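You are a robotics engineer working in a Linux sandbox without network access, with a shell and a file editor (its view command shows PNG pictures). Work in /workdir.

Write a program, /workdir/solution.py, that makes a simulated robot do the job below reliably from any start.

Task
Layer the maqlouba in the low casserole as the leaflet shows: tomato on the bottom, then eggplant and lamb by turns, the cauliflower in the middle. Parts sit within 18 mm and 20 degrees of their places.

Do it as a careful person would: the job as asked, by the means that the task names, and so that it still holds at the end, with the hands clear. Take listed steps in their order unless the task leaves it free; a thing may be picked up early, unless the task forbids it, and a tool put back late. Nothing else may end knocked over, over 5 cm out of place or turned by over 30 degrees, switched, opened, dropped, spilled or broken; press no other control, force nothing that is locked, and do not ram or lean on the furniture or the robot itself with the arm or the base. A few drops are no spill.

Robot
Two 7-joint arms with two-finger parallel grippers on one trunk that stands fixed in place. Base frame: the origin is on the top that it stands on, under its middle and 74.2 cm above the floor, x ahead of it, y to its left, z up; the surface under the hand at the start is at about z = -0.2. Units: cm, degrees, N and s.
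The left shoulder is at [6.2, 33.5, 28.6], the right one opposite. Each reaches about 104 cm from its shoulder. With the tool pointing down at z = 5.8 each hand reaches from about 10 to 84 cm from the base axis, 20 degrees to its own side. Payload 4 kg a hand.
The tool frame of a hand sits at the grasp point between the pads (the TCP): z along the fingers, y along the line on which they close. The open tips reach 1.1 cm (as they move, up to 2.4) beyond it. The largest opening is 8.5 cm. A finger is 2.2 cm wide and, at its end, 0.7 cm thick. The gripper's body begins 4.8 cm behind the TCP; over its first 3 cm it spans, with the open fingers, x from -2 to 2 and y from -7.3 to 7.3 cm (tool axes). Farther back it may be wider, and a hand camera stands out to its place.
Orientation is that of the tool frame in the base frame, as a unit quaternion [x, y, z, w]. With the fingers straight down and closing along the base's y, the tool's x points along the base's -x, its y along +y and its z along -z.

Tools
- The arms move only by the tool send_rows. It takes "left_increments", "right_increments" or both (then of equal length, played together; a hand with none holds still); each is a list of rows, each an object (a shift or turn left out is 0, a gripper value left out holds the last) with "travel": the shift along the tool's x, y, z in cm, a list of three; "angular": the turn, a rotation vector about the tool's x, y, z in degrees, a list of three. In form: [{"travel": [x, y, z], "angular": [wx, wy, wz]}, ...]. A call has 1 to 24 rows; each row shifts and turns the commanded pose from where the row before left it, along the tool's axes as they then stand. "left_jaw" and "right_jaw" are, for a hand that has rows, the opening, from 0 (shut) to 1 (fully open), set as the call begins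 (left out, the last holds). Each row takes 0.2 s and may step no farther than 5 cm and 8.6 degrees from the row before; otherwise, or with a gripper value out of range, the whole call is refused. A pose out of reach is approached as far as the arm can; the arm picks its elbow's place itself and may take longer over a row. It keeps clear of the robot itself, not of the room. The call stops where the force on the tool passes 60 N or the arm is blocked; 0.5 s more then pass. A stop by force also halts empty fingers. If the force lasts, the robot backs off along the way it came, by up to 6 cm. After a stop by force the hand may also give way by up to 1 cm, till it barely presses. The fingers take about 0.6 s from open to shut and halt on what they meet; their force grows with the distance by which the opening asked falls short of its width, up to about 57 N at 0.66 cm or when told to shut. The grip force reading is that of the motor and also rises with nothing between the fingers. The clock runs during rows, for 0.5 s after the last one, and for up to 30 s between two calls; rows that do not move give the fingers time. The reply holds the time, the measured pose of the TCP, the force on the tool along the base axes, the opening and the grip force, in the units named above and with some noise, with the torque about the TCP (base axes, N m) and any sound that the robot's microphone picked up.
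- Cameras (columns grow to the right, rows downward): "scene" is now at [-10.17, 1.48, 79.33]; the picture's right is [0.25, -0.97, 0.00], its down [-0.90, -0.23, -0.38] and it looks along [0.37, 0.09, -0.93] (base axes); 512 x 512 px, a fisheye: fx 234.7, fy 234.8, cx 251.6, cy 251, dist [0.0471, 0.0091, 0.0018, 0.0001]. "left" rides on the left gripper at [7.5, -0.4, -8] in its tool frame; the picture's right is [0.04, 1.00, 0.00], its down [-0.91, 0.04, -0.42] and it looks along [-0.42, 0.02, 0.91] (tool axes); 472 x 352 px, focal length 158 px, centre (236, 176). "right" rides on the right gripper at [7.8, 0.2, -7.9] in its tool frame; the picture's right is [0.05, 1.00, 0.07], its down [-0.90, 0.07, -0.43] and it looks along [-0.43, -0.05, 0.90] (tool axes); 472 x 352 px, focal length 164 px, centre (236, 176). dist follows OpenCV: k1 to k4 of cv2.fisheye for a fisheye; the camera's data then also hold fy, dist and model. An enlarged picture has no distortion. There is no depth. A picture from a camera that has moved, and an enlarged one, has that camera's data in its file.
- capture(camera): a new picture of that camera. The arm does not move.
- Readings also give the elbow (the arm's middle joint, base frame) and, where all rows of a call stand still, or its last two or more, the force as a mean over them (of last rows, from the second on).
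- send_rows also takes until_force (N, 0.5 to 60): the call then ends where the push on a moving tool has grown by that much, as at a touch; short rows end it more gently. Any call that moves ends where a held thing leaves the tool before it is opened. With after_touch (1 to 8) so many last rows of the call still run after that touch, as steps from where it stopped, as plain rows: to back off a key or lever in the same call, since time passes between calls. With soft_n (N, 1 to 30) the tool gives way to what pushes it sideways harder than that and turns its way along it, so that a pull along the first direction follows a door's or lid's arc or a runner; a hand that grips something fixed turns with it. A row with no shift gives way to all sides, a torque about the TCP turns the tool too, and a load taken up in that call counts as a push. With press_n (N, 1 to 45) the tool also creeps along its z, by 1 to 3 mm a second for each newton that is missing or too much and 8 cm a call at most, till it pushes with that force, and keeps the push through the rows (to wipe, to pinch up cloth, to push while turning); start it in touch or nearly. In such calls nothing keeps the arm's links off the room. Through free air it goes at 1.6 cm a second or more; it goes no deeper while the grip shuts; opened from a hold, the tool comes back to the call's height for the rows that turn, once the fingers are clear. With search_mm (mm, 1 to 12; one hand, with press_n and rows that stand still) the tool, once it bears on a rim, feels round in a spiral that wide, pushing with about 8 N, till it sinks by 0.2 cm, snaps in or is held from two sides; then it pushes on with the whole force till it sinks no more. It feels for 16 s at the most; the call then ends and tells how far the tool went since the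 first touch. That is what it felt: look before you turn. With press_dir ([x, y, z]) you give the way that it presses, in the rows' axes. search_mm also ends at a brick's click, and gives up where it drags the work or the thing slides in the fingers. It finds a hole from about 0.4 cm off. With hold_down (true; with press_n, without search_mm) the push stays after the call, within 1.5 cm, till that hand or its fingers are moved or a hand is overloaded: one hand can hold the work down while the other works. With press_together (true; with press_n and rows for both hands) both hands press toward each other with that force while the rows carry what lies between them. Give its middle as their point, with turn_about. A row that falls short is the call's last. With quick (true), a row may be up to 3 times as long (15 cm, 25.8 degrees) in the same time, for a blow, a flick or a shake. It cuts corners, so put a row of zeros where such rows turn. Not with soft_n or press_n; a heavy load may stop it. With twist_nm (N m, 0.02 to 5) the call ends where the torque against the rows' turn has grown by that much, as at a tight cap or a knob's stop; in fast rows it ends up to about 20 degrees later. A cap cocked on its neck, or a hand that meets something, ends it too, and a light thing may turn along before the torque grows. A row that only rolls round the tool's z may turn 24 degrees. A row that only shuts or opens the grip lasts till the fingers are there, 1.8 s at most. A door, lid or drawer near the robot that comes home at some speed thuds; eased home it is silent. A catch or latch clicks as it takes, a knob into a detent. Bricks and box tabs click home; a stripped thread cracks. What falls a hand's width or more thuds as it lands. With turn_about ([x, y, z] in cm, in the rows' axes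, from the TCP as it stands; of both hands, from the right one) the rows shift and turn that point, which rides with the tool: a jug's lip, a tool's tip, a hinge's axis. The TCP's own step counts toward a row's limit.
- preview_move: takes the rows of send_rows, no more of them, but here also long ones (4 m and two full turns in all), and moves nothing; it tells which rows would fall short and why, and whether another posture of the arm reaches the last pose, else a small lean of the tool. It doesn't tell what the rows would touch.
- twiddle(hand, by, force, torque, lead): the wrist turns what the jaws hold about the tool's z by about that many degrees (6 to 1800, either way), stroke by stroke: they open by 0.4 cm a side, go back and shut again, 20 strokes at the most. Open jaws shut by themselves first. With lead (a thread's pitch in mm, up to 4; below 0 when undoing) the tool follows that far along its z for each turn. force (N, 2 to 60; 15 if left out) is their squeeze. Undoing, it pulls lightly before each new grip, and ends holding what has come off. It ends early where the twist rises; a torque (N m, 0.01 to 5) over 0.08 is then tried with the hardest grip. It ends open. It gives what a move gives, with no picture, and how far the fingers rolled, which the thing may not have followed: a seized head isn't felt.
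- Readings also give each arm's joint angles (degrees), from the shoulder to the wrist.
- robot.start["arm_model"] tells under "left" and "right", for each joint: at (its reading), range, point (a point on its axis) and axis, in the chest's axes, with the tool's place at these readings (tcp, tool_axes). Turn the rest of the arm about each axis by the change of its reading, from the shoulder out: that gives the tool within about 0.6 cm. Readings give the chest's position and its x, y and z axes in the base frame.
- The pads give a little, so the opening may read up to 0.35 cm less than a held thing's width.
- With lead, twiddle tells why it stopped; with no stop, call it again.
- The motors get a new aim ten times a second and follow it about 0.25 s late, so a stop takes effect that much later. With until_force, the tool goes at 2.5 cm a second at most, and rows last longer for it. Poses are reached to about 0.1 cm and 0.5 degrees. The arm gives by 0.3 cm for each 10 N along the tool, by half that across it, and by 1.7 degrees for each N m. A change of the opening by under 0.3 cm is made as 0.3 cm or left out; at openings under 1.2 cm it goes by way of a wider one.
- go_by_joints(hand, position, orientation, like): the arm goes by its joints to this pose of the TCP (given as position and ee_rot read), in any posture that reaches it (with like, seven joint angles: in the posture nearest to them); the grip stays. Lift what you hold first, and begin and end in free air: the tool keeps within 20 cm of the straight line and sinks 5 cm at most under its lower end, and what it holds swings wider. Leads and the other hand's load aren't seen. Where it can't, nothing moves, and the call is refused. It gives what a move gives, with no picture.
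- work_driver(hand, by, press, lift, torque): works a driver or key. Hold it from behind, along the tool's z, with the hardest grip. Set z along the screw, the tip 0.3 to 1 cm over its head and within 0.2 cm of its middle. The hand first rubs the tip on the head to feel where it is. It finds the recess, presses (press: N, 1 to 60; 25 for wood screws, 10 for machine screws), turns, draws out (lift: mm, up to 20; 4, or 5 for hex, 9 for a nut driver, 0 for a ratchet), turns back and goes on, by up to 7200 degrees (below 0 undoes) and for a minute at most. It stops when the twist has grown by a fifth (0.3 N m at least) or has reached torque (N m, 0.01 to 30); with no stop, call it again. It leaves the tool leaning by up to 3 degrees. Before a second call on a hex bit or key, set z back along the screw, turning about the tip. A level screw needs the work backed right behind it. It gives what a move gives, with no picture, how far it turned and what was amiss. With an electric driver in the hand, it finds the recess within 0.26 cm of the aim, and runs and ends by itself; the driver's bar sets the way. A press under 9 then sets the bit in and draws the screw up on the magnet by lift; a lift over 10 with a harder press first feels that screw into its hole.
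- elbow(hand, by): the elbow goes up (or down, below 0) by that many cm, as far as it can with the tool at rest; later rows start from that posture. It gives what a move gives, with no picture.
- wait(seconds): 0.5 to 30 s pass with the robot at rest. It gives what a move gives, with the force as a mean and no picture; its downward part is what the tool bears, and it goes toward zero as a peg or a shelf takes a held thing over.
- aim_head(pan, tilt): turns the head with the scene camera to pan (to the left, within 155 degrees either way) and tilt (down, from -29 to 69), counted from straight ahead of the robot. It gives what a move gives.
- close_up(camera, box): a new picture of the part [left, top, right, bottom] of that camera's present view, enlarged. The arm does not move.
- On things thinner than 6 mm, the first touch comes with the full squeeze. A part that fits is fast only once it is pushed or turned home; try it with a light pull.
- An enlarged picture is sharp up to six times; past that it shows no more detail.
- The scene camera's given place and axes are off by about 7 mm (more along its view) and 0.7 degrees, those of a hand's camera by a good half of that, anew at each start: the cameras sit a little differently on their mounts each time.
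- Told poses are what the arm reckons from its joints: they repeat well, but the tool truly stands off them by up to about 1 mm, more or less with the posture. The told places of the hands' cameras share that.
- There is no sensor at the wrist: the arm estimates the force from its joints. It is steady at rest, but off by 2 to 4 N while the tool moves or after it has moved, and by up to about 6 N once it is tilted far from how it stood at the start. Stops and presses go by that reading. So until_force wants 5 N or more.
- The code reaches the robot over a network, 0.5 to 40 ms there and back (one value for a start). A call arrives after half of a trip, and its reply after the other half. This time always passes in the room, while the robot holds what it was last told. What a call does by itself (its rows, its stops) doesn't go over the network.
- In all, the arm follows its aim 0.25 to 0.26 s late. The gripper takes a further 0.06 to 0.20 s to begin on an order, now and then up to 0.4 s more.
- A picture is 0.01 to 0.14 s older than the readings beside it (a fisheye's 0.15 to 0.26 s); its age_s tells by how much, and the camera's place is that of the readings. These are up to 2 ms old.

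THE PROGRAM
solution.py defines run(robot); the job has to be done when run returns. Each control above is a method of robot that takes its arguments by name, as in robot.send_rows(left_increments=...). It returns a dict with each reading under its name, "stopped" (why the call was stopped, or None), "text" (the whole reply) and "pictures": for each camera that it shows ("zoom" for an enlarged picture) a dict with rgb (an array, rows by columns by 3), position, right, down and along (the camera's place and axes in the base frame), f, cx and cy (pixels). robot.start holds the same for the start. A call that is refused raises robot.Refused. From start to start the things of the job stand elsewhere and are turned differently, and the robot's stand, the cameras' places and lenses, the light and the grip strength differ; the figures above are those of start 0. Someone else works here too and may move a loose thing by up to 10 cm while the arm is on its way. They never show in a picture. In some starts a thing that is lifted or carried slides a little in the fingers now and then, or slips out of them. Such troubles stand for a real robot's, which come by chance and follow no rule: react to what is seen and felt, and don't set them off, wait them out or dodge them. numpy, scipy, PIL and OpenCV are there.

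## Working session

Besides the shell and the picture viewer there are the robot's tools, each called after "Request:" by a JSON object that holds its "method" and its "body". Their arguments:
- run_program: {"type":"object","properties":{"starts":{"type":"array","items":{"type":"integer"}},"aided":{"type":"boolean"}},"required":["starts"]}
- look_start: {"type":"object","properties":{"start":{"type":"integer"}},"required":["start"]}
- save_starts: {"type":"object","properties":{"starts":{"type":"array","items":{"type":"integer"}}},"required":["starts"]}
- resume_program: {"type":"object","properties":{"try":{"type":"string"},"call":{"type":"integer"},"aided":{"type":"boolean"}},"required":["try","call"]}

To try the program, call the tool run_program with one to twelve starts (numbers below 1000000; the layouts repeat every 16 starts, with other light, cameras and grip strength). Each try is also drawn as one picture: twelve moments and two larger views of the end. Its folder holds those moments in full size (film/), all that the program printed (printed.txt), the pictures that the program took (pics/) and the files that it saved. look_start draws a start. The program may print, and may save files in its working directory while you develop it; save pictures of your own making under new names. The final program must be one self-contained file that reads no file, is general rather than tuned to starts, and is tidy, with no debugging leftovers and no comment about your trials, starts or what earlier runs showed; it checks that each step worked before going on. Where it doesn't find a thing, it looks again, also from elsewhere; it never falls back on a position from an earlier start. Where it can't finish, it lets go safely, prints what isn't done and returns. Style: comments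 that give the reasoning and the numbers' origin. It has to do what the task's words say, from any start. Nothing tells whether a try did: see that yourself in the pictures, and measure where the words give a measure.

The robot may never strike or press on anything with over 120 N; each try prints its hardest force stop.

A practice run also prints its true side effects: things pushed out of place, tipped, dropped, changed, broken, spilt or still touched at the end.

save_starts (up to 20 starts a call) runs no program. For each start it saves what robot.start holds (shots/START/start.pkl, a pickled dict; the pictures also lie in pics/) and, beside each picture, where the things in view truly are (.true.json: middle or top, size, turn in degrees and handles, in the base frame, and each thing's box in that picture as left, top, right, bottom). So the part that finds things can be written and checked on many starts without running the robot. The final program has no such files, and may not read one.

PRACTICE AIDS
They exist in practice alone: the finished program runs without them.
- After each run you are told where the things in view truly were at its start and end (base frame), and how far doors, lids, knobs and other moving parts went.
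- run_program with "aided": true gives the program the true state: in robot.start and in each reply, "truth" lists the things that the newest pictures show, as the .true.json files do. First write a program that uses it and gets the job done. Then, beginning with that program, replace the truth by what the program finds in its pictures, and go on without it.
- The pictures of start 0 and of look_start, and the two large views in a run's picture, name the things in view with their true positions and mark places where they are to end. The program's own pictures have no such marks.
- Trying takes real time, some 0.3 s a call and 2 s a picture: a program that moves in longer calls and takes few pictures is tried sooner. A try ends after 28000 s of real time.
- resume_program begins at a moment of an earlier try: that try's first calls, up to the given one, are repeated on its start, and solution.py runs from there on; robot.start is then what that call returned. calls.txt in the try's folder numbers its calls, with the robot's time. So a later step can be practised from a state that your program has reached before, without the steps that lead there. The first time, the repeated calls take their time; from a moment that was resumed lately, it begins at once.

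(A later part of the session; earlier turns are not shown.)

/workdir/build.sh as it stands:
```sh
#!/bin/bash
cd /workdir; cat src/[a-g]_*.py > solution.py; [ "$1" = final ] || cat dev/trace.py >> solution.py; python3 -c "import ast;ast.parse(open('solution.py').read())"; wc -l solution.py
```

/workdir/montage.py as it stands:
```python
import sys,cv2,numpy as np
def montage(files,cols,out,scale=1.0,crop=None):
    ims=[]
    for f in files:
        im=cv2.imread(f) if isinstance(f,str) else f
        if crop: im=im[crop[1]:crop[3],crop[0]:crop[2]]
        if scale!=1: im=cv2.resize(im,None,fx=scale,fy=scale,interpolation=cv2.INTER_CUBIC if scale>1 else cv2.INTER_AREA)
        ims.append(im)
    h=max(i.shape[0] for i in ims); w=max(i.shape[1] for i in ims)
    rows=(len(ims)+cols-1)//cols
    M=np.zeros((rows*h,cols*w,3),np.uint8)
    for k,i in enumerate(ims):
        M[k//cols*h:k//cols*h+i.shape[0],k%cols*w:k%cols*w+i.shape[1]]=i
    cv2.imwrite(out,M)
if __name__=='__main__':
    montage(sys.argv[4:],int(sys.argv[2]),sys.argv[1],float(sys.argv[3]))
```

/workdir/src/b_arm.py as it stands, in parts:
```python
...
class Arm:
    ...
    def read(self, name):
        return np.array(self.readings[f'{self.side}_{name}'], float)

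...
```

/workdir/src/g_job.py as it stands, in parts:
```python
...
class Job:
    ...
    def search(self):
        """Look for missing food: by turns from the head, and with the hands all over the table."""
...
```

```bash
cd /workdir && cat src/e_pieces.py; cat dev/load.py; ./build.sh; wc -l solution.py
```

```text
# The tones of each kind, as means and spreads over many lights and cameras. After the usual tone
# come the deep one that slices have in shade and the pale one that they and lamb have in glare.
LOOKS = {'tomato': (((4.50, 0.77, 0.20), (0.25, 0.13, 0.18)),
                    ((4.10, 0.80, 0.75), (0.25, 0.12, 0.28)),
                    ((5.10, 0.35, -0.10), (0.20, 0.11, 0.08))),
         'eggplant': (((4.82, 0.16, 0.52), (0.20, 0.08, 0.11)),
                      ((4.40, 0.18, 0.90), (0.25, 0.10, 0.18))),
         'lamb': (((4.55, 0.24, 0.17), (0.20, 0.08, 0.10)),
                  ((4.75, 0.06, 0.00), (0.16, 0.07, 0.08))),
         'cauliflower': (((5.28, -0.03, 0.09), (0.20, 0.07, 0.08)),)}
UNLIKE = 4.5        # a tone this many spreads from a kind's mean isn't of that kind
SURE_SPOT = 0.31    # food is 0.33 to 0.75 enclosed by edges; board corners reach 0.28
SAME_FACE = 0.55    # two views of a face agree by 0.6 to 0.98, unrelated patches by up to 0.45
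# The least support for a fitted outline: some 60 % of what each kind usually has.
FITS = {'tomato': 0.42, 'eggplant': 0.42, 'lamb': 0.30, 'cauliflower': 0.27}


def unlikeness(kind, tone):
    return min(norm((tone - mean) / spread) for mean, spread in LOOKS[kind])


def tone_at(point, views):
    """The tone round a point, from the view that glare has bleached least."""
    patch = circle(point, np.linspace(0.5, 1.7, 5))
    found = [np.median(tones(view.sample(view.rgb, patch)), axis=(0, 1)) for view in views]
    return max(found, key=lambda tone: tone[1] + tone[2])


def spot(view, centre, span, scale):
    """Pieces, with rough places, that seem to lie on the level of `centre` within `span` of it.

    The picture is redrawn as seen from above. A piece is what has an edge on every side, 1.8 to
    3.4 cm from its middle; the square root makes a missing side count heavily.
    """
    cell = 0.15
    x, y = np.meshgrid(around(span, cell / 2), around(span, cell / 2))
    points = centre + np.stack([x, y, 0 * x], axis=-1)
    rgb, points = cv2.pyrDown(view.sample(view.rgb, points)), points[::2, ::2]
    edges = edge_field(rgb, 1.0) * view.shows(points)
    sides = []
    for dx, dy, _ in heading(np.arange(0.0, 360, 15)):
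        facing = 2 * (edges * complex(dx, -dy) ** 2).real - np.abs(edges)
        facing = cv2.GaussianBlur(np.maximum(facing, 0), (0, 0), 0.8)
        out = [np.roll(facing, (-round(cells * dy), -round(cells * dx)), (0, 1))
               for cells in np.arange(1.8, 3.4, cell) / cell]
        sides.append([np.max(out[first:first + 5], axis=0) for first in (0, 2, 4, 6)])
    enclosed = np.max(np.mean(np.sqrt(np.array(sides) + 0.01), axis=0) ** 2, axis=0)
    enclosed = cv2.GaussianBlur(enclosed, (0, 0), 1.0)
    peaks = (enclosed == ndimage.maximum_filter(enclosed, int(5 / cell))) & (enclosed > 0.2)
    pieces = []
    for point, score in zip(points[peaks], enclosed[peaks]):
        tone = tone_at(point, [view])
        kind = min(LOOKS, key=lambda each: unlikeness(each, tone))
        # A very clear outline counts even where glare has taken its colour.
        if view.shows(circle(point, 2.5)).all() and (unlikeness(kind, tone) < UNLIKE
                                                     or score > 0.45):
            pieces.append(Piece(kind, scale, point, score=float(score), tone=tone))
    return pieces


def best_seen(pieces, count):
    return sorted(pieces, key=lambda piece: -piece.score)[:count]


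def distinct(pieces):
    """Of pieces that would overlap, the best seen one."""
    kept = []
    for piece in sorted(pieces, key=lambda each: (not each.measured, -each.score)):
        if all(level_distance(piece.centre, other.centre) > 3.2 for other in kept):
            kept.append(piece)
    return kept


@lru_cache
def surface(kind):
    """Points whose hull is a piece at scale 1."""
    if kind != 'lamb':
        return SIZES[kind] * np.vstack([circle(height * UP, radius, 48) for height, radius
                                        in SLICE_PROFILES.get(kind, FLORET_PROFILE)])
    direction, rise = grid(np.arange(0.0, 360, 30), np.radians(np.arange(-75, 90, 30)))
    ball = heading(direction) * np.cos(rise)[:, None] + UP * np.sin(rise)[:, None]
    return np.vstack([centre + LAMB_BALL_RADIUS * ball for centre in LAMB_BALLS])


def outlines(piece, view):
    """The lines, from a piece's middle, along which it shows edges: its silhouette and a slice's
    nearer rim."""
    points = piece.scale * surface(piece.kind) @ piece.axes.T
    pixels = view.project(piece.centre + points).astype(np.float32)
    hull = cv2.convexHull(pixels, returnPoints=False).ravel()
    hull = np.append(hull, hull[0])
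    along = np.cumsum([0, *norm(np.diff(pixels[hull], axis=0))])
    lines = [np.column_stack([np.interp(np.linspace(0, along[-1], 37), along, column)
                              for column in points[hull].T])]
    if piece.kind in SLICE_PROFILES:
        height, radius = SLICE_PROFILES[piece.kind][-1]
        side = np.sign(piece.axes[:, 2] @ (view.position - piece.centre))
        lines.append(circle(side * height * UP, radius) * piece.size @ piece.axes.T)
    return np.array(lines)


def same_pattern(pair, middle, axes, half, slack, radius=np.inf):
    """How well two views agree on the pattern of a square patch, flat or on a ball, that may lie
    up to `slack` off in one of them; also the patch's middle by that match, and its axes."""
    cell = 0.04
    margin = round(slack / cell)
    x, y = np.meshgrid(around(half + slack, cell), around(half + slack, cell))
    patch = middle + np.stack([x, y, -(x ** 2 + y ** 2) / (2 * radius)], axis=-1) @ axes.T
    first, second = (view.sample(pattern, patch) for view, pattern in pair)
    _, agreement, _, where = cv2.minMaxLoc(cv2.matchTemplate(
        second, first[margin:-margin, margin:-margin], cv2.TM_CCORR_NORMED))
    seen = middle, middle + axes[:, :2] @ (np.array(where) - margin) * cell
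    cameras = np.array([view.position for view, _ in pair])
    return agreement, crossing(cameras, seen - cameras), axes


class Gauge:
    """Measures pieces near a point by fitting their outlines to one or more close views."""

    def __init__(self, views, point):
        self.views = views
        self.blurred = [Edges(view, point, 0.15) for view in views]
        self.sharp = [Edges(view, point, 0.05) for view in views]

    @staticmethod
    def support(piece, all_edges, shifts):
        centres = (piece.centre + shifts)[..., None, None, :]
        return np.mean([edges.support(centres + outlines(piece, edges.view)).mean(axis=-1)
                        for edges in all_edges], axis=0)

    def slide(self, piece, spans):
        """The piece at the best of some places within `spans` along the three axes."""
        shifts = np.column_stack(grid(*map(around, spans, (0.3, 0.3, 0.6))))
        support = self.support(piece, self.blurred, shifts)
        return replace(piece, centre=piece.centre + shifts[np.argmax(support)], score=support.max())

    def refine(self, piece, shift_doubt=(2, 2, 2), turn_doubt=(15, 15, 15)):
        """Pull a piece's outlines onto the nearest edges. The doubts say how readily it shifts
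        along and turns about each axis. The floret is too lumpy for sharp edges, and too round
        to show a turn."""
        lumpy = piece.kind == 'cauliflower'
        all_edges = self.blurred if lumpy else self.sharp
        doubt = np.array([*shift_doubt, *((0.1, 0.1, 0.1) if lumpy else turn_doubt)])
        moved = np.zeros(6)

        def misfit(change):
            axes = turn(change[3:])
            parts = [(moved + change) / doubt]
            for edges, line, found, normals, strength in marks:
                pixels = edges.project(piece.centre + change[:3] + line @ axes.T)[0]
                gaps = dot(pixels - found, normals) / edges.pixels_per_cm
                parts.append(softened(2 * gaps / reach) * strength)
            return np.concatenate(parts)

        for reach in (0.5, 0.35, 0.25, 0.15):
            marks = [(edges, line, *edges.snap(piece.centre + line, reach))
                     for edges in all_edges for line in outlines(piece, edges.view)]
            step = least_squares(misfit, np.zeros(6), x_scale=doubt, max_nfev=4).x
            moved += step
            piece = replace(piece, centre=piece.centre + step[:3], axes=turn(step[3:]) @ piece.axes)
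        return replace(piece, score=self.support(piece, all_edges, 0.0), measured=True,
                       tone=tone_at(piece.centre, self.views))

    def pairs(self):
        return combinations([(edges.view, fine_pattern(edges)) for edges in self.sharp], 2)

    def face(self, piece):
        """A slice at the height and tilt at which two views show the same pattern on its face,
        with their agreement as its score. This gives the tilt to a degree, which the outline
        doesn't, since a slice's dark side merges with its shadow."""
        found = []
        for pair in self.pairs():
            top, axes = piece.centre + piece.size[2] / 2 * UP, np.eye(3)
            for span, step in ((30, 10), (8, 4), (2, 1)):
                agreement, top, axes = max((same_pattern(pair, top, tilt @ axes, 1.56, 1.04)
                                            for tilt in tilts(span, step)), key=itemgetter(0))
            found.append(replace(piece, centre=top - piece.size[2] / 2 * axes[:, 2], axes=axes,
                                 score=agreement))
        return max(found, key=lambda each: each.score)

    def cut_face(self, floret):
        """The floret turned over, if it shows its cut face. Its outline is much the same either
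        way, but two views then agree on a flat patch and not on a round one above it."""
        # The ball's middle, and its distances from the cut and from the round side.
        ball, cut, radius = floret.centre - 0.4 * UP, 1.27, 2.07
        for pair in self.pairs():
            sights = np.array([view.position - ball for view, _ in pair])
            flat, middle, axes = max(
                (same_pattern(pair, ball + cut * axes[:, 2], axes, 0.9, 0.3)
                 for axes in tilts(70, 7) if angle_between(sights, axes[:, 2]).max() < 70),
                key=itemgetter(0))
            curved, _, _ = same_pattern(pair, ball + radius * axes[:, 2], axes, 0.9, 0.3, radius)
            # The flat patch is better by 0.4 or more on a cut face, by up to 0.25 elsewhere.
            if flat > max(curved + 0.3, 0.65) and norm(middle - ball) < cut + 0.35:
                axes = axes @ FINGERS_DOWN
                return self.refine(replace(
                    floret, centre=middle + floret.size[2] / 2 * axes[:, 2], axes=axes))
        return floret

    def fit(self, guess, surprise=0.05):
        """The best pose near a guess."""
        def roughly(axes):
            return self.slide(replace(guess, axes=axes), (1.2, 1.2, 1.8))

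        if guess.kind == 'cauliflower':
            return self.cut_face(self.refine(roughly(np.eye(3))))
        if guess.kind in SLICE_PROFILES:
            flat = roughly(np.eye(3))
            faced = self.face(flat)
            if faced.score > SAME_FACE:
                return self.refine(faced, (2, 2, 0.01), (0.1, 0.1, 0.1))
            return self.refine(flat, turn_doubt=(0.1, 0.1, 0.1))
        # A chunk may lie on any face, or lean. These rarer ways have to fit better by the margin
        # `surprise`, since they would otherwise win by chance.
        spins = turn_about(UP, bearing(guess.axes[:, 0]) + np.arange(0, 360, 20))
        fits = []
        for tip in LAMB_RESTS:
            margin = surprise * any(tip)
            for start in best_seen(map(roughly, spins @ turn(tip)), 3):
                resting = self.refine(start, turn_doubt=(0.3, 0.3, 15))
                leaning = self.refine(resting)
                # Nothing here is thin enough to lean it by under 9 degrees.
                fits += [(resting, margin)] + [(leaning, margin + 0.04)] * int(leaning.tilt > 9)
        if guess.fallen:        # it may be wedged in at any angle
            starts = map(roughly, Rotation.random(600, random_state=0).as_matrix())
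            fits += [(self.refine(self.refine(start)), surprise + 0.04)
                     for start in best_seen(starts, 25)]
        return max(fits, key=lambda fit: (convincing(fit[0]), fit[0].score - fit[1]))[0]

    def identify(self, guess):
        """The piece that lies near a guess, or None. Its tone proposes, its outline decides."""
        tone = tone_at(guess.centre, self.views)
        for kind in sorted(LOOKS, key=lambda each: unlikeness(each, tone)):
            if unlikeness(kind, tone) < UNLIKE + 1:
                piece = self.fit(replace(guess, kind=kind))
                if convincing(piece):
                    return piece
        return None

    def ledge(self, piece, height):
        """The way from a piece to a straight edge beside it at the given height, or None."""
        direction, distance = grid(np.arange(0.0, 360, 4), np.arange(1.0, 5.6, 0.15))
        ways = distance[:, None] * heading(direction)
        lines = ((at_height(piece.centre, height) + ways)[:, None]
                 + around(5, 0.5)[:, None] * heading(direction + 90)[:, None])
        support = np.mean([edges.support(lines) for edges in self.blurred], axis=0)
        return ways[np.argmax(support)] if support.max() > 0.35 else None


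def convincing(piece):
    return piece.score > FITS[piece.kind] and unlikeness(piece.kind, piece.tone) < UNLIKE


def find_in_hand(view, held, squash):
    """The pose of a held piece in one view, all in the tool frame. It can only have slid along the
    pads, and is taken to have done so only if that fits clearly better."""
    # The grip narrows the piece to the share `squash` and makes it bulge; the view is stretched
    # to undo that.
    stretch = squash ** np.array([-0.4, 1, -0.4])
    gauge = Gauge([replace(view, position=held.centre + (view.position - held.centre) / stretch,
                           axes=stretch[:, None] * view.axes)], held.centre)
    # The floret's outline is too vague to tell its distance from the camera.
    depth = 0.05 if held.kind == 'cauliflower' else 0.6
    stayed, slid = (gauge.refine(start, (1, 0.1, depth / 4), (0.3, 3, 0.3))
                    for start in (held, gauge.slide(held, (1.5, 0, depth))))
    return slid if slid.score > stayed.score + 0.08 else stayed


def recognise(expected, views, pot):
    """Find the pieces that should be in the casserole; return those found and those missing."""
    middle = pot.floor + 2 * UP
    gauge = Gauge(views, middle)
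    found, lost, missing = [], [], []
    for piece in expected:
        covered = any(other.measured and lies_on(other, piece) for other in expected)
        seen = gauge.refine(piece, (1, 1, 0.02), (0.1, 0.1, 5)) if piece.measured else piece
        if piece.measured and seen.score > (0.5 if covered else 0.8) * FITS[piece.kind]:
            found.append(seen)
        else:
            lost.append(piece)
    spots = []
    for piece in sorted(lost, key=lambda each: (each.fallen, each.measured)):
        def believable(fit):
            # Just where a piece was laid, a clear outline counts even if glare took its colour.
            as_laid = norm(fit.centre - piece.centre) < 0.6 and fit.score > 1.2 * FITS[fit.kind]
            shows_through = any(
                lies_on(fit, other) and unlikeness(other.kind, fit.tone)
                < unlikeness(fit.kind, fit.tone) - 1 for other in found)
            return ((as_laid or convincing(fit) and not shows_through)
                    and fit.centre[2] - fit.size[2] / 2 > pot.floor[2] - 0.6
                    and all(norm(fit.centre - other.centre) > 1.0 for other in found))

        def fits(starts):
            return list(filter(believable, (
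                gauge.fit(replace(piece, centre=start), surprise=0.05 if piece.fallen else 0.12)
                for start in starts)))

        good = fits([piece.centre])
        if piece.fallen or not good:
            spots = spots or [each for view in views for each in spot(view, middle, 13, 1.0)]
            good += fits([each.centre for each in distinct(spots)
                          if pot.holds(each.centre) and unlikeness(piece.kind, each.tone) < UNLIKE
                          and not any(other.kind == each.kind for other in found
                                      if level_distance(other.centre, each.centre) < 1.2)])
        if good:
            found.append(max(good, key=lambda fit: fit.score))
        elif piece.measured and any(lies_on(other, piece) for other in found):
            found.append(piece)
        else:
            missing.append(piece)
    return found, missing


import pickle,sys,os,numpy as np
np.set_printoptions(suppress=True,linewidth=200,precision=2)
G={'__name__':'sol'}
import types
sol=types.ModuleType('sol'); sys.modules['sol']=sol
src=''.join(open('/workdir/src/'+f).read() for f in sorted(os.listdir('/workdir/src')) if f.endswith('.py'))
open('/tmp/sol_all.py','w').write(src)
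exec(compile(src,'/tmp/sol_all.py','exec'),sol.__dict__)
globals().update({k:v for k,v in sol.__dict__.items() if not k.startswith('__')})
sys.path.insert(0,'/workdir')
from montage import montage
def unplain(o):
    if isinstance(o,dict) and o.get('isview'): return View(**{k:v for k,v in o.items() if k!='isview'})
    if isinstance(o,dict) and o.get('cls'):
        c=globals()[o['cls']]; return c(**{k:unplain(v) for k,v in o.items() if k in c.__dataclass_fields__})
    if isinstance(o,tuple): return tuple(unplain(v) for v in o)
    if isinstance(o,dict): return {k:unplain(v) for k,v in o.items()}
    if isinstance(o,list): return [unplain(v) for v in o]
    return o
def load(f): return unplain(pickle.load(open(f,'rb')))
def show(ims,cols,name,scale=1.0):
    out=[]
    for i in ims:
        i=np.asarray(i)
        if i.dtype!=np.uint8: i=np.clip(i,0,255).astype(np.uint8)
        if i.ndim==2: i=np.dstack([i]*3)
        out.append(np.ascontiguousarray(i[...,::-1]))
    montage(out,cols,f'/workdir/v/{name}.png',scale)
import glob
def surveys():
    return [(f.split('/')[-2].split('start')[1],load(f)) for f in sorted(glob.glob('/workdir/runs/*/survey.pkl')) if '010_' not in f]

def overlay(view,pieces,colours=((0,255,0),(0,128,255),(255,0,255)),size=None):
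    im=np.ascontiguousarray(view.rgb.copy())
    for p,c in zip(pieces,list(colours)+[colours[-1]]*30):
        if p is None: continue
        for l in outlines(p,view):
            for q in view.project(p.centre+l): cv2.circle(im,(int(q[0]*8),int(q[1]*8)),12,c,-1,cv2.LINE_AA,3)
    if size:
        k=size/max(im.shape[:2]); im=cv2.resize(im,None,fx=k,fy=k,interpolation=cv2.INTER_AREA)
    return im
def rec(n): return load(glob.glob(f'/workdir/runs/{n:03d}_*/rec.pkl')[0])
def world_of(r):
    arms=[]
    for d in r[2]:
        a=Arm.__new__(Arm); a.__dict__.update(d); arms.append(a)
    w=World.__new__(World); w.__dict__.update(r[3]); w.arms=arms
    by={a.side:a for a in arms}; w.failed=[(by[f[0]],*f[1:]) for f in w.failed]
    return w,[by.get(x,x) if isinstance(x,str) else x for x in r[4]]
1936 solution.py
1936 solution.py
```

Request:
{"method": "run_program", "body": {"starts": [3,8,14,12,7,15], "aided": true}}

```text
start 3: the program ran to its end; ended at 917 s after 556 calls; force stops 0; side effects: none; picture: runs/038_start3/film.png
truly, at the start (base frame, cm): low casserole middle [36.1, -4.3, 3.3], turned -85.0 degrees; tomato slice middle [30.0, -31.3, 0.8], turned -176.0 degrees; tomato slice middle [15.6, -17.5, -0.3], turned -151.0 degrees; tomato slice middle [45.2, -41.1, 0.8], turned 158.0 degrees; tomato slice middle [37.7, -25.4, 0.8], turned -134.0 degrees; tomato slice middle [23.7, -53.9, -0.3], turned 178.0 degrees; tomato slice middle [47.6, -29.1, 0.8], turned 64.0 degrees; tomato slice middle [34.3, -39.4, 0.8], turned 31.0 degrees; eggplant slice middle [18.3, 19.8, 1.1], turned -176.0 degrees; lamb chunk middle [35.7, 18.0, 1.9], turned 61.0 degrees; eggplant slice middle [26.4, 33.0, -0.1], turned 82.0 degrees; lamb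 chunk middle [47.8, 30.7, 0.7], turned -166.0 degrees; eggplant slice middle [40.4, 30.1, 1.1], turned -129.0 degrees; lamb chunk middle [29.2, 22.9, 1.9], turned 10.0 degrees; cauliflower floret middle [29.5, 13.5, 2.0], turned 61.0 degrees; leaflet middle [64.1, -7.9, 12.4], turned -84.0 degrees
truly, at the end (base frame, cm): low casserole middle [36.1, -4.3, 3.3], turned -85.0 degrees; tomato slice middle [35.5, 2.7, 0.2], turned -81.0 degrees; tomato slice middle [29.9, -1.5, 0.2], turned -161.0 degrees; tomato slice middle [42.3, -7.2, 0.2], turned 177.0 degrees; tomato slice middle [36.7, -11.3, 0.2], turned -144.0 degrees; tomato slice middle [30.3, -8.4, 0.2], turned 168.0 degrees; tomato slice middle [36.1, -4.3, 0.2], turned 69.0 degrees; tomato slice middle [41.7, -0.4, 0.2], turned 66.0 degrees; eggplant slice middle [32.2, 0.9, 1.6], turned -125.0 degrees; lamb chunk middle [38.6, 1.0, 2.4], turned -26.0 degrees; eggplant slice middle [33.4, -10.2, 1.6], turned 177.0 degrees; lamb chunk middle [39.5, -9.0, 2.4], turned -145.0 degrees; eggplant slice middle [42.5, -3.8, 1.6], turned -139.0 degrees; lamb chunk middle [30.1, -4.8, 2.4], turned -84.0 degrees; cauliflower floret middle [35.9, -4.2, 2.5], turned 95.0 degrees; white cutting board middle [37.8, -33.5, -0.3], turned -87.0 degrees

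start 8: the program ran to its end; ended at 961 s after 589 calls; force stops 0; side effects: none; picture: runs/038_start8/film.png
truly, at the start (base frame, cm): low casserole middle [36.0, -3.7, 3.7], turned -96.0 degrees; tomato slice middle [39.1, -31.8, 1.3], turned 78.0 degrees; tomato slice middle [13.8, -18.5, 0.1], turned 143.0 degrees; tomato slice middle [50.7, -32.4, 1.3], turned -14.0 degrees; tomato slice middle [37.8, -53.6, 0.1], turned -25.0 degrees; tomato slice middle [43.7, -38.8, 1.3], turned 69.0 degrees; tomato slice middle [16.8, -40.8, 0.1], turned 122.0 degrees; tomato slice middle [48.6, -45.2, 1.3], turned -141.0 degrees; eggplant slice middle [43.1, 23.9, 1.5], turned -40.0 degrees; lamb chunk middle [17.0, 22.8, 1.2], turned 0.0 degrees; eggplant slice middle [15.4, 15.0, 0.3], turned 74.0 degrees; lamb chunk middle [29.7, 33.2, 1.1], turned -158.0 degrees; eggplant slice middle [40.0, 33.6, 0.3], turned 123.0 degrees; lamb chunk middle [50.7, 21.6, 1.1], turned 36.0 degrees; cauliflower floret middle [24.0, 15.1, 2.4], turned 49.0 degrees; white cutting board middle [42.3, -34.8, 0.1], turned -83.0 degrees
truly, at the end (base frame, cm): low casserole middle [36.0, -3.7, 3.7], turned -96.0 degrees; tomato slice middle [42.3, -0.9, 0.6], turned 57.0 degrees; tomato slice middle [29.5, -6.6, 0.6], turned 167.0 degrees; tomato slice middle [36.1, -3.8, 0.6], turned -19.0 degrees; tomato slice middle [35.4, -10.8, 0.6], turned -47.0 degrees; tomato slice middle [30.5, 0.5, 0.6], turned 63.0 degrees; tomato slice middle [36.5, 3.3, 0.6], turned 102.0 degrees; tomato slice middle [41.6, -7.8, 0.6], turned -147.0 degrees; eggplant slice middle [33.2, 2.2, 2.0], turned -30.0 degrees; lamb chunk middle [30.3, -3.2, 2.8], turned 85.0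 degrees; eggplant slice middle [32.0, -9.2, 2.0], turned 97.0 degrees; lamb chunk middle [38.3, -9.0, 2.8], turned -156.0 degrees; eggplant slice middle [42.4, -4.4, 2.0], turned 88.0 degrees; lamb chunk middle [39.4, 1.2, 2.8], turned -34.0 degrees; cauliflower floret middle [36.1, -3.8, 2.9], turned 13.0 degrees; white cutting board middle [42.3, -34.8, 0.1], turned -83.0 degrees

start 14: the program ran to its end; ended at 878 s after 532 calls; force stops 0; side effects: none; picture: runs/038_start14/film.png
truly, at the start (base frame, cm): low casserole middle [37.5, 8.4, 4.1], turned -93.0 degrees; tomato slice middle [39.6, 38.3, 1.6], turned 45.0 degrees; tomato slice middle [14.6, -12.8, 0.4], turned 79.0 degrees; tomato slice middle [16.4, -36.7, 0.4], turned -120.0 degrees; tomato slice middle [28.0, -14.6, 1.6], turned -81.0 degrees; tomato slice middle [32.2, -32.1, 1.6], turned 161.0 degrees; tomato slice middle [44.8, -14.0, 1.6], turned -72.0 degrees; tomato slice middle [48.8, -27.3, 1.6], turned 91.0 degrees; eggplant slice middle [49.7, 45.4, 0.6], turned 81.0 degrees; lamb chunk middle [19.7, 39.9, 1.4], turned -118.0 degrees; eggplant slice middle [18.4, 32.0, 0.6], turned -15.0 degrees; lamb chunk middle [56.3, 38.9, 1.4], turned -85.0 degrees; eggplant slice middle [39.3, -24.7, 1.7], turned 104.0 degrees; lamb chunk middle [37.3, 44.8, 1.4], turned 179.0 degrees; cauliflower floret middle [27.1, 46.3, 1.5], turned -3.0 degrees; leaflet middle [64.7, 7.4, 13.0], turned -93.0 degrees
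truly, at the end (base frame, cm): low casserole middle [37.5, 8.4, 4.1], turned -93.0 degrees; tomato slice middle [37.8, 15.5, 0.9], turned 28.0 degrees; tomato slice middle [37.3, 1.2, 0.9], turned 92.0 degrees; tomato slice middle [43.9, 11.7, 0.9], turned 72.0 degrees; tomato slice middle [31.6, 12.2, 0.9], turned -70.0 degrees; tomato slice middle [43.5, 4.6, 0.9], turned -126.0 degrees; tomato slice middle [37.5, 8.5, 0.9], turned -75.0 degrees; tomato slice middle [31.3, 5.2, 0.9], turned 103.0 degrees; eggplant slice middle [34.5, 14.6, 2.4], turned 78.0 degrees; lamb chunk middle [31.2, 8.7, 3.2], turned -94.0 degrees; eggplant slice middle [33.7, 2.7, 2.4], turned 73.0 degrees; lamb chunk middle [41.0, 13.6, 3.2], turned -34.0 degrees; eggplant slice middle [44.2, 8.1, 2.4], turned 161.0 degrees; lamb chunk middle [40.4, 2.9, 3.2], turned -153.0 degrees; cauliflower floret middle [37.8, 8.4, 3.3], turned -6.0 degrees; small serving board middle [38.0, 33.3, 0.4], turned -93.0 degrees

start 12: the program ran to its end; ended at 930 s after 576 calls; force stops 0; side effects: none; picture: runs/038_start12/film.png
truly, at the start (base frame, cm): low casserole middle [31.9, 0.2, 3.9], turned -81.0 degrees; tomato slice middle [56.8, -27.5, 0.4], turned 54.0 degrees; tomato slice middle [31.7, -47.3, 0.4], turned 164.0 degrees; tomato slice middle [23.2, -37.1, 1.6], turned -104.0 degrees; tomato slice middle [28.2, 17.1, 1.6], turned -148.0 degrees; tomato slice middle [43.0, -41.4, 1.6], turned -85.0 degrees; tomato slice middle [40.3, -25.1, 1.6], turned -72.0 degrees; tomato slice middle [21.6, -29.1, 1.3], turned 15.0 degrees; eggplant slice middle [55.2, 29.6, 0.5], turned -168.0 degrees; lamb chunk middle [24.6, 37.1, 1.3], turned 1.0 degrees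; eggplant slice middle [35.0, 26.3, 1.8], turned 150.0 degrees; lamb chunk middle [13.1, 14.5, 1.3], turned -159.0 degrees; eggplant slice middle [33.7, -19.3, 1.8], turned 103.0 degrees; lamb chunk middle [26.3, 29.7, 2.6], turned 142.0 degrees; cauliflower floret middle [15.3, 32.8, 1.4], turned -118.0 degrees; white cutting board middle [35.3, -29.1, 0.4], turned -93.0 degrees
truly, at the end (base frame, cm): low casserole middle [31.9, 0.2, 3.9], turned -81.0 degrees; tomato slice middle [32.0, 0.2, 0.9], turned 63.0 degrees; tomato slice middle [33.0, -6.8, 0.9], turned -173.0 degrees; tomato slice middle [37.4, 4.4, 0.9], turned 83.0 degrees; tomato slice middle [30.9, 7.0, 0.9], turned -154.0 degrees; tomato slice middle [26.5, -4.1, 0.9], turned -91.0 degrees; tomato slice middle [38.4, -2.3, 0.9], turned -33.0 degrees; tomato slice middle [25.4, 2.7, 0.9], turned -37.0 degrees; eggplant slice middle [29.6, -5.9, 2.2], turned 156.0 degrees; lamb chunk middle [25.6, -0.9, 3.1], turned 99.0 degrees; eggplant slice middle [38.2, 1.2, 2.2], turned 99.0 degrees; lamb chunk middle [35.6, -4.2, 3.1], turned -140.0 degrees; eggplant slice middle [27.9, 5.3, 2.2], turned 126.0 degrees; lamb chunk middle [34.2, 5.7, 3.1], turned 160.0 degrees; cauliflower floret middle [32.2, 0.1, 3.1], turned -168.0 degrees; white cutting board middle [35.3, -29.1, 0.4], turned -93.0 degrees

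start 7: the program ran to its end; ended at 858 s after 515 calls; force stops 0; side effects: none; picture: runs/038_start7/film.png
truly, at the start (base frame, cm): low casserole middle [30.4, -10.1, 3.5], turned -75.0 degrees; tomato slice middle [18.7, -32.1, 0.6], turned -91.0 degrees; tomato slice middle [15.7, 19.4, 1.1], turned -133.0 degrees; tomato slice middle [4.4, -48.7, -0.2], turned -44.0 degrees; tomato slice middle [26.3, -41.1, 1.0], turned 100.0 degrees; tomato slice middle [28.5, -60.8, -0.2], turned -93.0 degrees; tomato slice middle [54.1, -41.8, -0.2], turned -116.0 degrees; tomato slice middle [42.4, -50.4, 1.0], turned -23.0 degrees; eggplant slice middle [7.0, 21.5, -0.1], turned -42.0 degrees; lamb chunk middle [41.6, 22.6, 0.8], turned 101.0 degrees; eggplant slice middle [43.7, -39.0, 1.2], turned 180.0 degrees; lamb chunk middle [15.3, 9.3, 2.1], turned -49.0 degrees; eggplant slice middle [38.9, 10.6, 1.2], turned -19.0 degrees; lamb chunk middle [28.3, 23.5, 2.1], turned -41.0 degrees; cauliflower floret middle [8.8, 6.6, 0.8], turned 52.0 degrees; leaflet middle [58.2, -8.6, 12.4], turned -83.0 degrees
truly, at the end (base frame, cm): low casserole middle [30.4, -10.1, 3.5], turned -75.0 degrees; tomato slice middle [23.3, -8.3, 0.3], turned -131.0 degrees; tomato slice middle [28.5, -3.1, 0.3], turned -103.0 degrees; tomato slice middle [37.4, -12.2, 0.3], turned -150.0 degrees; tomato slice middle [32.3, -17.0, 0.3], turned -125.0 degrees; tomato slice middle [25.3, -15.1, 0.3], turned -93.0 degrees; tomato slice middle [30.3, -10.1, 0.3], turned -117.0 degrees; tomato slice middle [35.4, -5.1, 0.3], turned -23.0 degrees; eggplant slice middle [28.7, -16.9, 1.7], turned -147.0 degrees; lamb chunk middle [34.4, -14.9, 2.6], turned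 46.0 degrees; eggplant slice middle [25.5, -5.3, 1.7], turned 135.0 degrees; lamb chunk middle [32.0, -4.2, 2.6], turned -16.0 degrees; eggplant slice middle [36.8, -8.5, 1.7], turned -35.0 degrees; lamb chunk middle [24.4, -12.0, 2.6], turned 104.0 degrees; cauliflower floret middle [30.9, -10.1, 2.6], turned 37.0 degrees; white cutting board middle [33.4, -39.1, -0.2], turned -87.0 degrees

start 15: the program ran to its end; ended at 1210 s after 699 calls; force stops 0; side effects: none; picture: runs/038_start15/film.png
truly, at the start (base frame, cm): low casserole middle [32.9, 0.8, 3.9], turned -80.0 degrees; tomato slice middle [25.5, -28.1, 1.6], turned -148.0 degrees; tomato slice middle [16.4, -33.8, 0.4], turned -95.0 degrees; tomato slice middle [29.0, 32.9, 1.6], turned -58.0 degrees; tomato slice middle [6.4, -14.4, 0.4], turned 129.0 degrees; tomato slice middle [36.4, -47.0, 0.4], turned -93.0 degrees; tomato slice middle [22.4, 29.9, 1.6], turned 57.0 degrees; tomato slice middle [45.2, -34.5, 1.6], turned 9.0 degrees; eggplant slice middle [35.9, -22.8, 1.7], turned -104.0 degrees; lamb chunk middle [30.7, 21.7, 2.6], turned 4.0 degrees; eggplant slice middle [39.1, 21.0, 1.7], turned 55.0 degrees; lamb chunk middle [46.9, 20.2, 2.6], turned -152.0 degrees; eggplant slice middle [45.6, -25.1, 1.7], turned -124.0 degrees; lamb chunk middle [15.9, 18.4, 1.3], turned 70.0 degrees; cauliflower floret middle [51.2, 33.1, 1.4], turned -71.0 degrees; leaflet middle [63.1, 1.6, 13.0], turned -88.0 degrees
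truly, at the end (base frame, cm): low casserole middle [32.9, 0.8, 3.9], turned -80.0 degrees; tomato slice middle [38.4, 5.1, 0.9], turned -109.0 degrees; tomato slice middle [27.5, -3.9, 0.9], turned -55.0 degrees; tomato slice middle [31.7, 7.7, 0.9], turned -63.0 degrees; tomato slice middle [26.4, 3.1, 0.9], turned 153.0 degrees; tomato slice middle [34.1, -6.0, 0.9], turned -98.0 degrees; tomato slice middle [39.6, -1.7, 0.9], turned -7.0 degrees; tomato slice middle [33.0, 0.8, 0.9], turned 4.0 degrees; eggplant slice middle [30.8, -5.4, 2.3], turned -94.0 degrees; lamb chunk middle [34.8, 6.2, 3.1], turned -20.0 degrees; eggplant slice middle [28.7, 5.8, 2.3], turned 49.0 degrees; lamb chunk middle [36.8, -3.8, 3.1], turned -136.0 degrees; eggplant slice middle [39.2, 1.9, 2.3], turned -129.0 degrees; lamb chunk middle [27.3, -0.2, 3.1], turned 98.0 degrees; cauliflower floret middle [33.1, 0.6, 3.1], turned -46.0 degrees; small serving board middle [34.3, 26.7, 0.4], turned -78.0 degrees
```

```bash
cd /workdir && ls -d runs/03[3-9]* | tr '\n' ' '; echo; python dev/sum.py 38; ls -lt src dev | head -30
```

```text
runs/033_start8 runs/038_start12 runs/038_start14 runs/038_start15 runs/038_start3 runs/038_start7 runs/038_start8 
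== 038_start12
299s hand d[-0.51 -0.01 -0.01] r[ 0. 2. -0.] toma [ 31.68 -47.82 12.02] t2 s0.12 err [-0.12 -0.52 11.62] T0 w-0.10 F0.1
299s in lay_down right 29
299s ~the tomato isn't in the fingers.
333s hand d[ 0.1 0.05 -0.11] r[-0. 1. 0.] toma [ 31.9 -47.2 11.96] t1 s0.71 err [0.1 0.1 0.26] T0 w-0.08 F0.1
in ~the hand can't look at a place.
449s hand d[-0.02 0.11 0.02] r[ 0. -3. -0.] toma [ 23.2 -37.24 11.82] t3 s0.13 err [ 0.1 -0.04 10.22] T0 w-0.10 F0.0
449s in lay_down right 46
449s ~the tomato isn't in the fingers.
470s hand d[-0.02 0.14 -0.04] r[ 0. -2. -0.] toma [ 23.12 -37.37 11.87] t2 s0.11 err [ 0.12 -0.07 10.27] T0 w-0.10 F0.1
470s in lay_down right 50
470s ~the tomato isn't in the fingers.
752s in use>rest>travel route left 86
752s ~no path is free.
752s in use>rest>travel route left 87
752s ~no path is free.
752s in arm_for>use>rest>travel route left 88
752s ~no path is free.
752s in arm_for>use>rest>travel route left 89
752s ~no path is free.
752s in arm_for>use>rest>travel route left 90
752s ~no path is free.
752s in arm_for>use>rest>travel route left 91
29 lines; ez [-0.07  0.27]   review 2 t0.2/58 t0.2/28 t0.2/28 t0.2/22 t0.2/21 t0.2/27 t0.2/30 e0.1/70 e0.2/76 e0.2/64 l0.4/50 l0.1/51 l0.4/57 c0.4/65  
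== 038_start14
406s grasp c57.15 w5.6 o7.4 lean7 dir-100 held[0.02 0. 1.71] j[-7. 80. 67.]
406s in pick>travel route left 41
406s ~no path is free.
411s grasp c55.68 w5.6 o7.4 lean7 dir-90 held[0.02 0. 1.71] j[-7. 79. 77.]
411s short left [ 18.9 -30.67 12.22] [ 19.69 -33.55 12.15] 3 [ 62.7 42.8 -24.1 92.6 39.1 21.8 -30.8] ["left hand out of reach, approached as far as the arm can: row 3 (ro
411s in pick travel left 43
411s ~the arm fell short.
411s in arm_for>use>rest>travel route left 44
411s ~no path is free.
411s in arm_for>use>rest>travel route left 45
411s ~no path is free.
411s in arm_for>use>rest>travel route left 46
411s ~no path is free.
in ~the hand can't look at a place.
in ~the hand can't look at a place.
in ~the hand can't look at a place.
16 lines; ez [0.07 0.31]   review 2 t0.2/60 t0.2/25 t0.2/23 t0.1/25 t0.1/22 e0.2/74 e0.1/72 e0.2/67 l0.1/53 l0.2/50 l0.2/43 t0.2/23 c0.2/65 t0.1/21  
== 038_start15
131s in pick left 4
131s ~the tomato isn't where it was.
313s inspect left toma [ 6.41 -14.4 0.32] 3 -> None
417s in use>rest>travel route left 41
417s ~no path is free.
473s grasp None
473s in pick left 44
473s ~no grasp of the tomato has room.
481s inspect left toma [ 16.42 -33.84 0.55] 2 -> caul [ 16.47 -32.65 2.9 ] t0 s0.44 err [-34.73 -65.75 1.5 ] T0
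513s inspect right caul [16.82 9.97 1.88] 3 -> None
520s inspect right caul [44.98 4.31 1.88] 2 -> None
520s ~no more tomato was in sight.
520s review 2 MISSING
520s review 3 MISSING
580s grasp None
580s in pick left 53
580s ~no grasp of the tomato has room.
587s inspect left toma [ 16.37 -33.94 0.34] 2 -> caul [ 16.48 -32.66 2.95] t0 s0.45 err [-34.72 -65.76 1.55] T0
620s inspect right caul [16.68 9.68 1.88] 3 -> None
627s inspect right caul [45.16 4.02 1.88] 2 -> None
627s in search look left 59
627s in search look right 63
37 lines; ez [-0.08  1.55]   review 2 t0.2/59 t0.3/37 t0.2/26 t0.3/34 t0.2/29 t0.3/28 e0.2/72 e0.2/74 e0.2/67 l0.2/54 l0.3/45 l0.3/59 c0.3/59 t0.2/23  
== 038_start3
454s hand d[-0.03 -0.02 0.07] r[-0. -1. -0.] eggp [18.24 19.83 11.63] t1 s0.19 err [0.24 0.13 0.03] T23 w0.02 F5.1
454s hand d[0.29 0.01 0.08] r[-0. 3. 0.] eggp [32.34 1.3 11.62] t3 s0.30 err [0.04 0.4 0.02] T23 w0.02 F4.7
552s inspect right eggp [ 45.49 -17.8 1.25] 3 -> None
670s in lay_down left 71
670s ~stopped in row 3 (left hand): the held thing left the tool.
670s hand d[-0.08 -0.05 0.09] r[-0. 0. 0.] lamb [35.63 18.03 10.72] t0 s0.08 err [0.33 2.13 8.82] T0 w-0.16 F0.0
670s in lay_down left 73
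670s ~the lamb isn't in the fingers.
769s ~no more cauliflower was in sight.
769s review 2 MISSING
769s review 3 MISSING
11 lines; ez [-0.07  0.23]   review 2 t0.3/54 t0.3/23 t0.2/22 e0.2/70 e0.3/70 e0.2/66 l0.3/45 l0.2/57 l0.3/52 t0.2/23 t0.2/30 t0.2/32 t0.2/23 c0.3/69  
== 038_start7
313s hand d[ 0.35 -0.05 0.07] r[ 0. 1. -0.] toma [ 17.7 -31.95 11.4 ] t19 s0.06 err [ 1. 0.65 11.6 ] T0 w-0.11 F0.0
313s in lay_down left 29
313s ~the tomato isn't in the fingers.
390s hand d[-0.14 -0.02 -0.03] r[ 0. 0. -0.] toma [ 26.19 -41.03 11.71] t0 s0.71 err [-0.01 -0.03 0.21] T0 w-0.08 F0.1
390s hand d[ 0.47 -0.08 -0.1 ] r[ 0. 1. -0.] toma [ 31.94 -16.56 11.68] t1 s0.58 err [-0.06 0.04 0.28] T0 w-0.08 F0.2
756s inspect right lamb [9.47 9.97 1.3 ] 3 -> None
6 lines; ez [-0.01  0.29]   review 2 t0.2/52 t0.1/32 t0.2/22 t0.2/27 t0.3/25 t0.2/35 e0.2/67 e0.3/74 e0.3/65 l0.3/52 l0.6/53 l0.2/56 c0.4/67 t0.2/44  
== 038_start8
167s hand d[ 0.2 -0. 0.08] r[ 0. 1. -0.] toma [41.8 -7.85 11.86] t1 s0.70 err [ 0. -0.05 0.16] T1 w-0.12 F0.2
261s hand d[0.05 0.11 0.04] r[ 0. 2. -0.] toma [ 13.85 -18.59 11.87] t2 s0.77 err [-0.05 0.01 0.17] T0 w-0.12 F0.2
308s hand d[ 0.13 -0.08 0.01] r[ 0. -0. -0.] toma [ 37.68 -53.51 11.65] t0 s0.71 err [-0.02 0.09 0.15] T0 w-0.12 F0.2
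308s hand d[ 0.43 -0.02 0.04] r[-0. -1. 0.] toma [ 35.38 -10.23 11.5 ] t1 s0.08 err [-0.72 -6.43 10.9 ] T0 w-0.17 F0.1
308s in lay_down right 30
308s ~the tomato isn't in the fingers.
308s review 2 MISSING
308s review 3 MISSING
402s hand d[-0.35 -0.08 -0.08] r[-0. -1. 0.] toma [ 35.22 -10.89 11.83] t1 s0.17 err [ 5.62 -4.19 11.23] T0 w-0.17 F0.0
402s in lay_down right 43
402s ~the tomato isn't in the fingers.
402s review 2 MISSING
402s review 3 MISSING
471s ~no more tomato was in sight.
471s review 2 MISSING
471s review 3 MISSING
16 lines; ez [0.01 0.17]   review 2 t0.2/45 t0.1/30 t0.3/28 t0.2/26 t0.1/29 t0.2/25 e0.3/65 e0.1/69 e0.1/64 l0.1/50 l0.4/60 l0.3/50 c0.1/63 t0.1/23  
dev:
total 28384
-rw-r--r-- 1 agent agent     2407 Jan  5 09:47 load.py
-rw-r--r-- 1 agent agent     2020 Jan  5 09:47 sum.py
-rw-r--r-- 1 agent agent     6512 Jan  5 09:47 trace.py
-rw-r--r-- 1 agent agent     1335 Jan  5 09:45 t_stock.py
-rw-r--r-- 1 agent agent 28786721 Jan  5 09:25 col2.pkl
-rw-r--r-- 1 agent agent     1661 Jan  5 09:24 col2.py
-rw-r--r-- 1 agent agent     1191 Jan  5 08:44 x_grip5.py
-rw-r--r-- 1 agent agent     1418 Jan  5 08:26 x_base.py
-rw-r--r-- 1 agent agent     2200 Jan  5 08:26 x_grip4.py
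-rw-r--r-- 1 agent agent     1864 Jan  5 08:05 x_grip3.py
-rw-r--r-- 1 agent agent     2831 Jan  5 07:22 x_grip2.py
-rw-r--r-- 1 agent agent     2748 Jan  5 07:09 x_grip.py
-rw-r--r-- 1 agent agent      398 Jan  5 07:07 t_jaw.py
-rw-r--r-- 1 agent agent     1083 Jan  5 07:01 x_jaw.py
-rw-r--r-- 1 agent agent      765 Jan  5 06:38 t_flo7.py
-rw-r--r-- 1 agent agent     1471 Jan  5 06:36 t_flo8.py
-rw-r--r-- 1 agent agent     1930 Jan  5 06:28 t_flo6.py
-rw-r--r-- 1 agent agent     1596 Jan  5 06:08 t_flo5.py
-rw-r--r-- 1 agent agent      893 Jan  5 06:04 t_flo4.py
-rw-r--r-- 1 agent agent     1870 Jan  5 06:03 t_flo3.py
-rw-r--r-- 1 agent agent     2357 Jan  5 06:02 t_flo2.py
-rw-r--r-- 1 agent agent      878 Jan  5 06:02 t_flo.py
-rw-r--r-- 1 agent agent      627 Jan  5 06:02 t_drop.py
-rw-r--r-- 1 agent agent     2315 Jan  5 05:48 x_drop.py
-rw-r--r-- 1 agent agent     1256 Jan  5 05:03 t_prof.py
-rw-r--r-- 1 agent agent      908 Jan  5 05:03 t_hand.py
-rw-r--r-- 1 agent agent      458 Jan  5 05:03 ed.py
-rw-r--r-- 1 agent agent     2612 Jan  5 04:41 t_face.py
```

```bash
cd /workdir && python - <<'E'
import re,glob
for d in sorted(glob.glob('runs/038_*')):
    L=open(d+'/log.txt').read().split('\n'); print(d); cur=None; out=[]
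    for l in L:
        if 'inspect' in l: kind=l.split('->')[1].split()[0]
        if l.startswith('  grasp') and 'None' not in l: cur=[kind[:1]]; out.append(cur)
        if l.startswith('  jaws'): cur.append(re.search(r'F([\d.]+)',l)[1])
        if l.startswith('  hand'):
            s=float(re.search(r' s([\d.]+)',l)[1]); cur.append('['+re.search(r'w(-?[\d.]+) F',l)[1]+' '+l.split('F')[-1]+('X' if s<.2 else '')+']')
    print('  '+' | '.join(' '.join(c) for c in out))
E
```

```text
runs/038_start12Traceback (most recent call last):
  File "<stdin>", line 5, in <module>
IndexError: list index out of range
```

```bash
cd /workdir && cat > dev/grips.py <<'E'
import re,glob,sys
for d in sorted(glob.glob(f'/workdir/runs/{int(sys.argv[1]):03d}_*')):
    L=open(d+'/log.txt').read().split('\n'); print(d[14:]); cur=None; out=[]
    for l in L:
        if 's inspect' in l: kind=l.split('->')[1].split()[0]
        if l.startswith('  grasp') and 'None' not in l: cur=[kind[:1]]; out.append(cur)
        if l.startswith('  jaws'): cur.append(re.search(r'F([\d.]+)',l)[1].lstrip('0'))
        if l.startswith('  hand'):
            s=float(re.search(r' s(-?[\d.]+)',l)[1]); cur.append('['+str(round(-100*float(re.search(r'w(-?[\d.]+) F',l)[1])))+' '+l.split('F')[-1].lstrip('0')+('X' if s<.2 else '')+']')
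    print('  '+' | '.join(' '.join(c) for c in out if len(sys.argv)<3 or c[0] in sys.argv[2]))
E
python dev/grips.py 38
```

```text
038_start12
  t .0 1.2 [32 .8] [32 .3] | t .6 [8 .9] [8 1.0] | t 1.2 [8 1.1] [8 .5] | t .9 [8 .4] [8 1.4] | t .9 [10 .1X] | t .7 [8 .1] [8 .4] | t .3 .8 [32 .6] [32 .9] | t .8 [10 .0X] | t .9 [10 .1X] | t .9 .8 .6 .7 .9 .5 .8 [34 1.1] [34 1.2] | e 1.7 [3 2.1] [3 1.2] | e 2.7 [3 2.5] [3 2.5] | e 1.4 [3 1.3] [3 1.7] | l 1.3 [12 1.2] [12 .5] | l .0 .2 .8 .4 1.8 [10 1.7] [10 1.7] | l .1 .0 .4 .9 2.1 [10 1.8] [10 1.8] | c .1 .7 2.2 [10 2.1X] [10 2.5]
038_start14
  t 1.3 [11 .3] [11 .8] | t .4 [8 .6] [8 .9] | t .9 [8 .3] [8 .9] | t 1.0 [8 1.1] [8 .7] | t 1.2 [8 .5] [8 1.0] | t 1.1 [8 .4] [8 .4] | t | t | t .6 [8 1.1] [8 .6] | e 2.1 [11 1.7] [11 1.9] | e 1.6 [11 1.3] [11 1.4] | e 2.7 [8 2.7] [8 2.2] | l .0 .0 .0 .1 1.6 [10 1.7] [10 1.7] | l .1 .0 .0 .0 .6 3.1 [10 3.3] [10 2.9] | l .1 .2 .0 .1 1.8 [10 2.1] [10 1.1] | c .6 2.2 [10 1.8] [10 2.1]
038_start15
  t | t .8 [10 1.1] [10 1.1] | t 1.4 [10 .7] [10 .9] | t .5 [10 .8] [10 .4] | t .4 [10 .6] [10 .3] | t .8 [10 .6] [10 1.3] | t 1.4 [10 .5] [10 1.2] | t 1.1 [10 .9] [10 1.3] | e 2.6 [4 2.2] [4 2.1] | e 1.8 [8 2.0] [8 2.5] | e .8 2.0 [4 1.8] [4 2.3] | l 2.4 [10 1.8] [10 2.2] | l 1.8 [10 2.4] [10 2.3] | l 1.7 [18 .1X] | l 2.5 [10 2.1] [10 2.9] | c .9 .4 2.8 [10 2.9] [10 3.2]
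038_start3
  t .6 1.3 [17 .7] [17 1.0] | t .9 [14 1.0] [14 1.1] | t .6 [8 .6] [8 1.1] | t 1.0 [8 1.0] [8 .7] | t 1.1 [8 .8] [8 .9] | t .5 [8 .4] [8 .4] | t 1.1 [8 1.5] [8 .8] | e 4.0 [-2 5.1X] [-2 4.7] | e 2.1 [10 1.2] [10 1.9] | e 1.1 2.2 [10 1.9] [10 2.0] | l 2.0 [10 2.2] [10 1.9] | l .1 .1 .0 .2 .1 .1 .6 2.9 [16 .0X] | l .6 1.0 3.0 [10 3.2] [10 2.9] | l .1 .1 .1 .1 .1 2.4 [10 1.9] [10 2.2] | c 2.3 [12 2.6] [12 2.1]
038_start7
  t .5 [8 .9] [8 .5] | t .4 [8 .5] [8 .7] | t 1.0 [8 .7] [8 .7] | t 1.5 [8 .6] [8 .7] | t .8 [11 .0X] | t .8 [8 .6] [8 .7] | t .5 [8 .1] [8 .2] | t .6 1.6 [17 1.2] [17 .7] | e 2.5 [8 1.8] [8 2.2] | e 2.1 [11 1.7] [11 2.0] | e 2.3 [8 2.3] [8 1.7] | l .0 .1 .0 .0 .3 2.7 [10 2.3] [10 2.5] | l .1 .1 .0 .0 1.3 [10 .8] [10 .7] | l 3.2 [10 2.3] [10 3.4] | c .0 1.0 [10 1.3] [10 .7]
038_start8
  t .1 1.0 [24 .4] [24 .5] | t .7 [12 .6] [12 .2] | t .7 [12 .9] [12 .5] | t .8 [12 .2] [17 .5] | t .8 [12 .2] [17 .1X] | t 1.4 [12 .6] [12 1.1] | t .3 [12 1.3] [17 .0X] | t .7 [12 .6] [12 .3] | t .3 [12 .6] [12 .7] | e 1.0 2.9 [10 3.0] [10 3.0] | e 1.0 2.7 [10 3.2] [10 2.9] | e 2.0 [6 1.9] [6 2.2] | l .0 .1 .0 1.2 1.0 .4 2.5 [10 2.4] [10 2.6] | l .9 2.2 [10 2.9] [10 2.8] | l 1.8 [10 2.3] [10 2.2] | c 2.5 [12 2.0] [12 2.5]
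```

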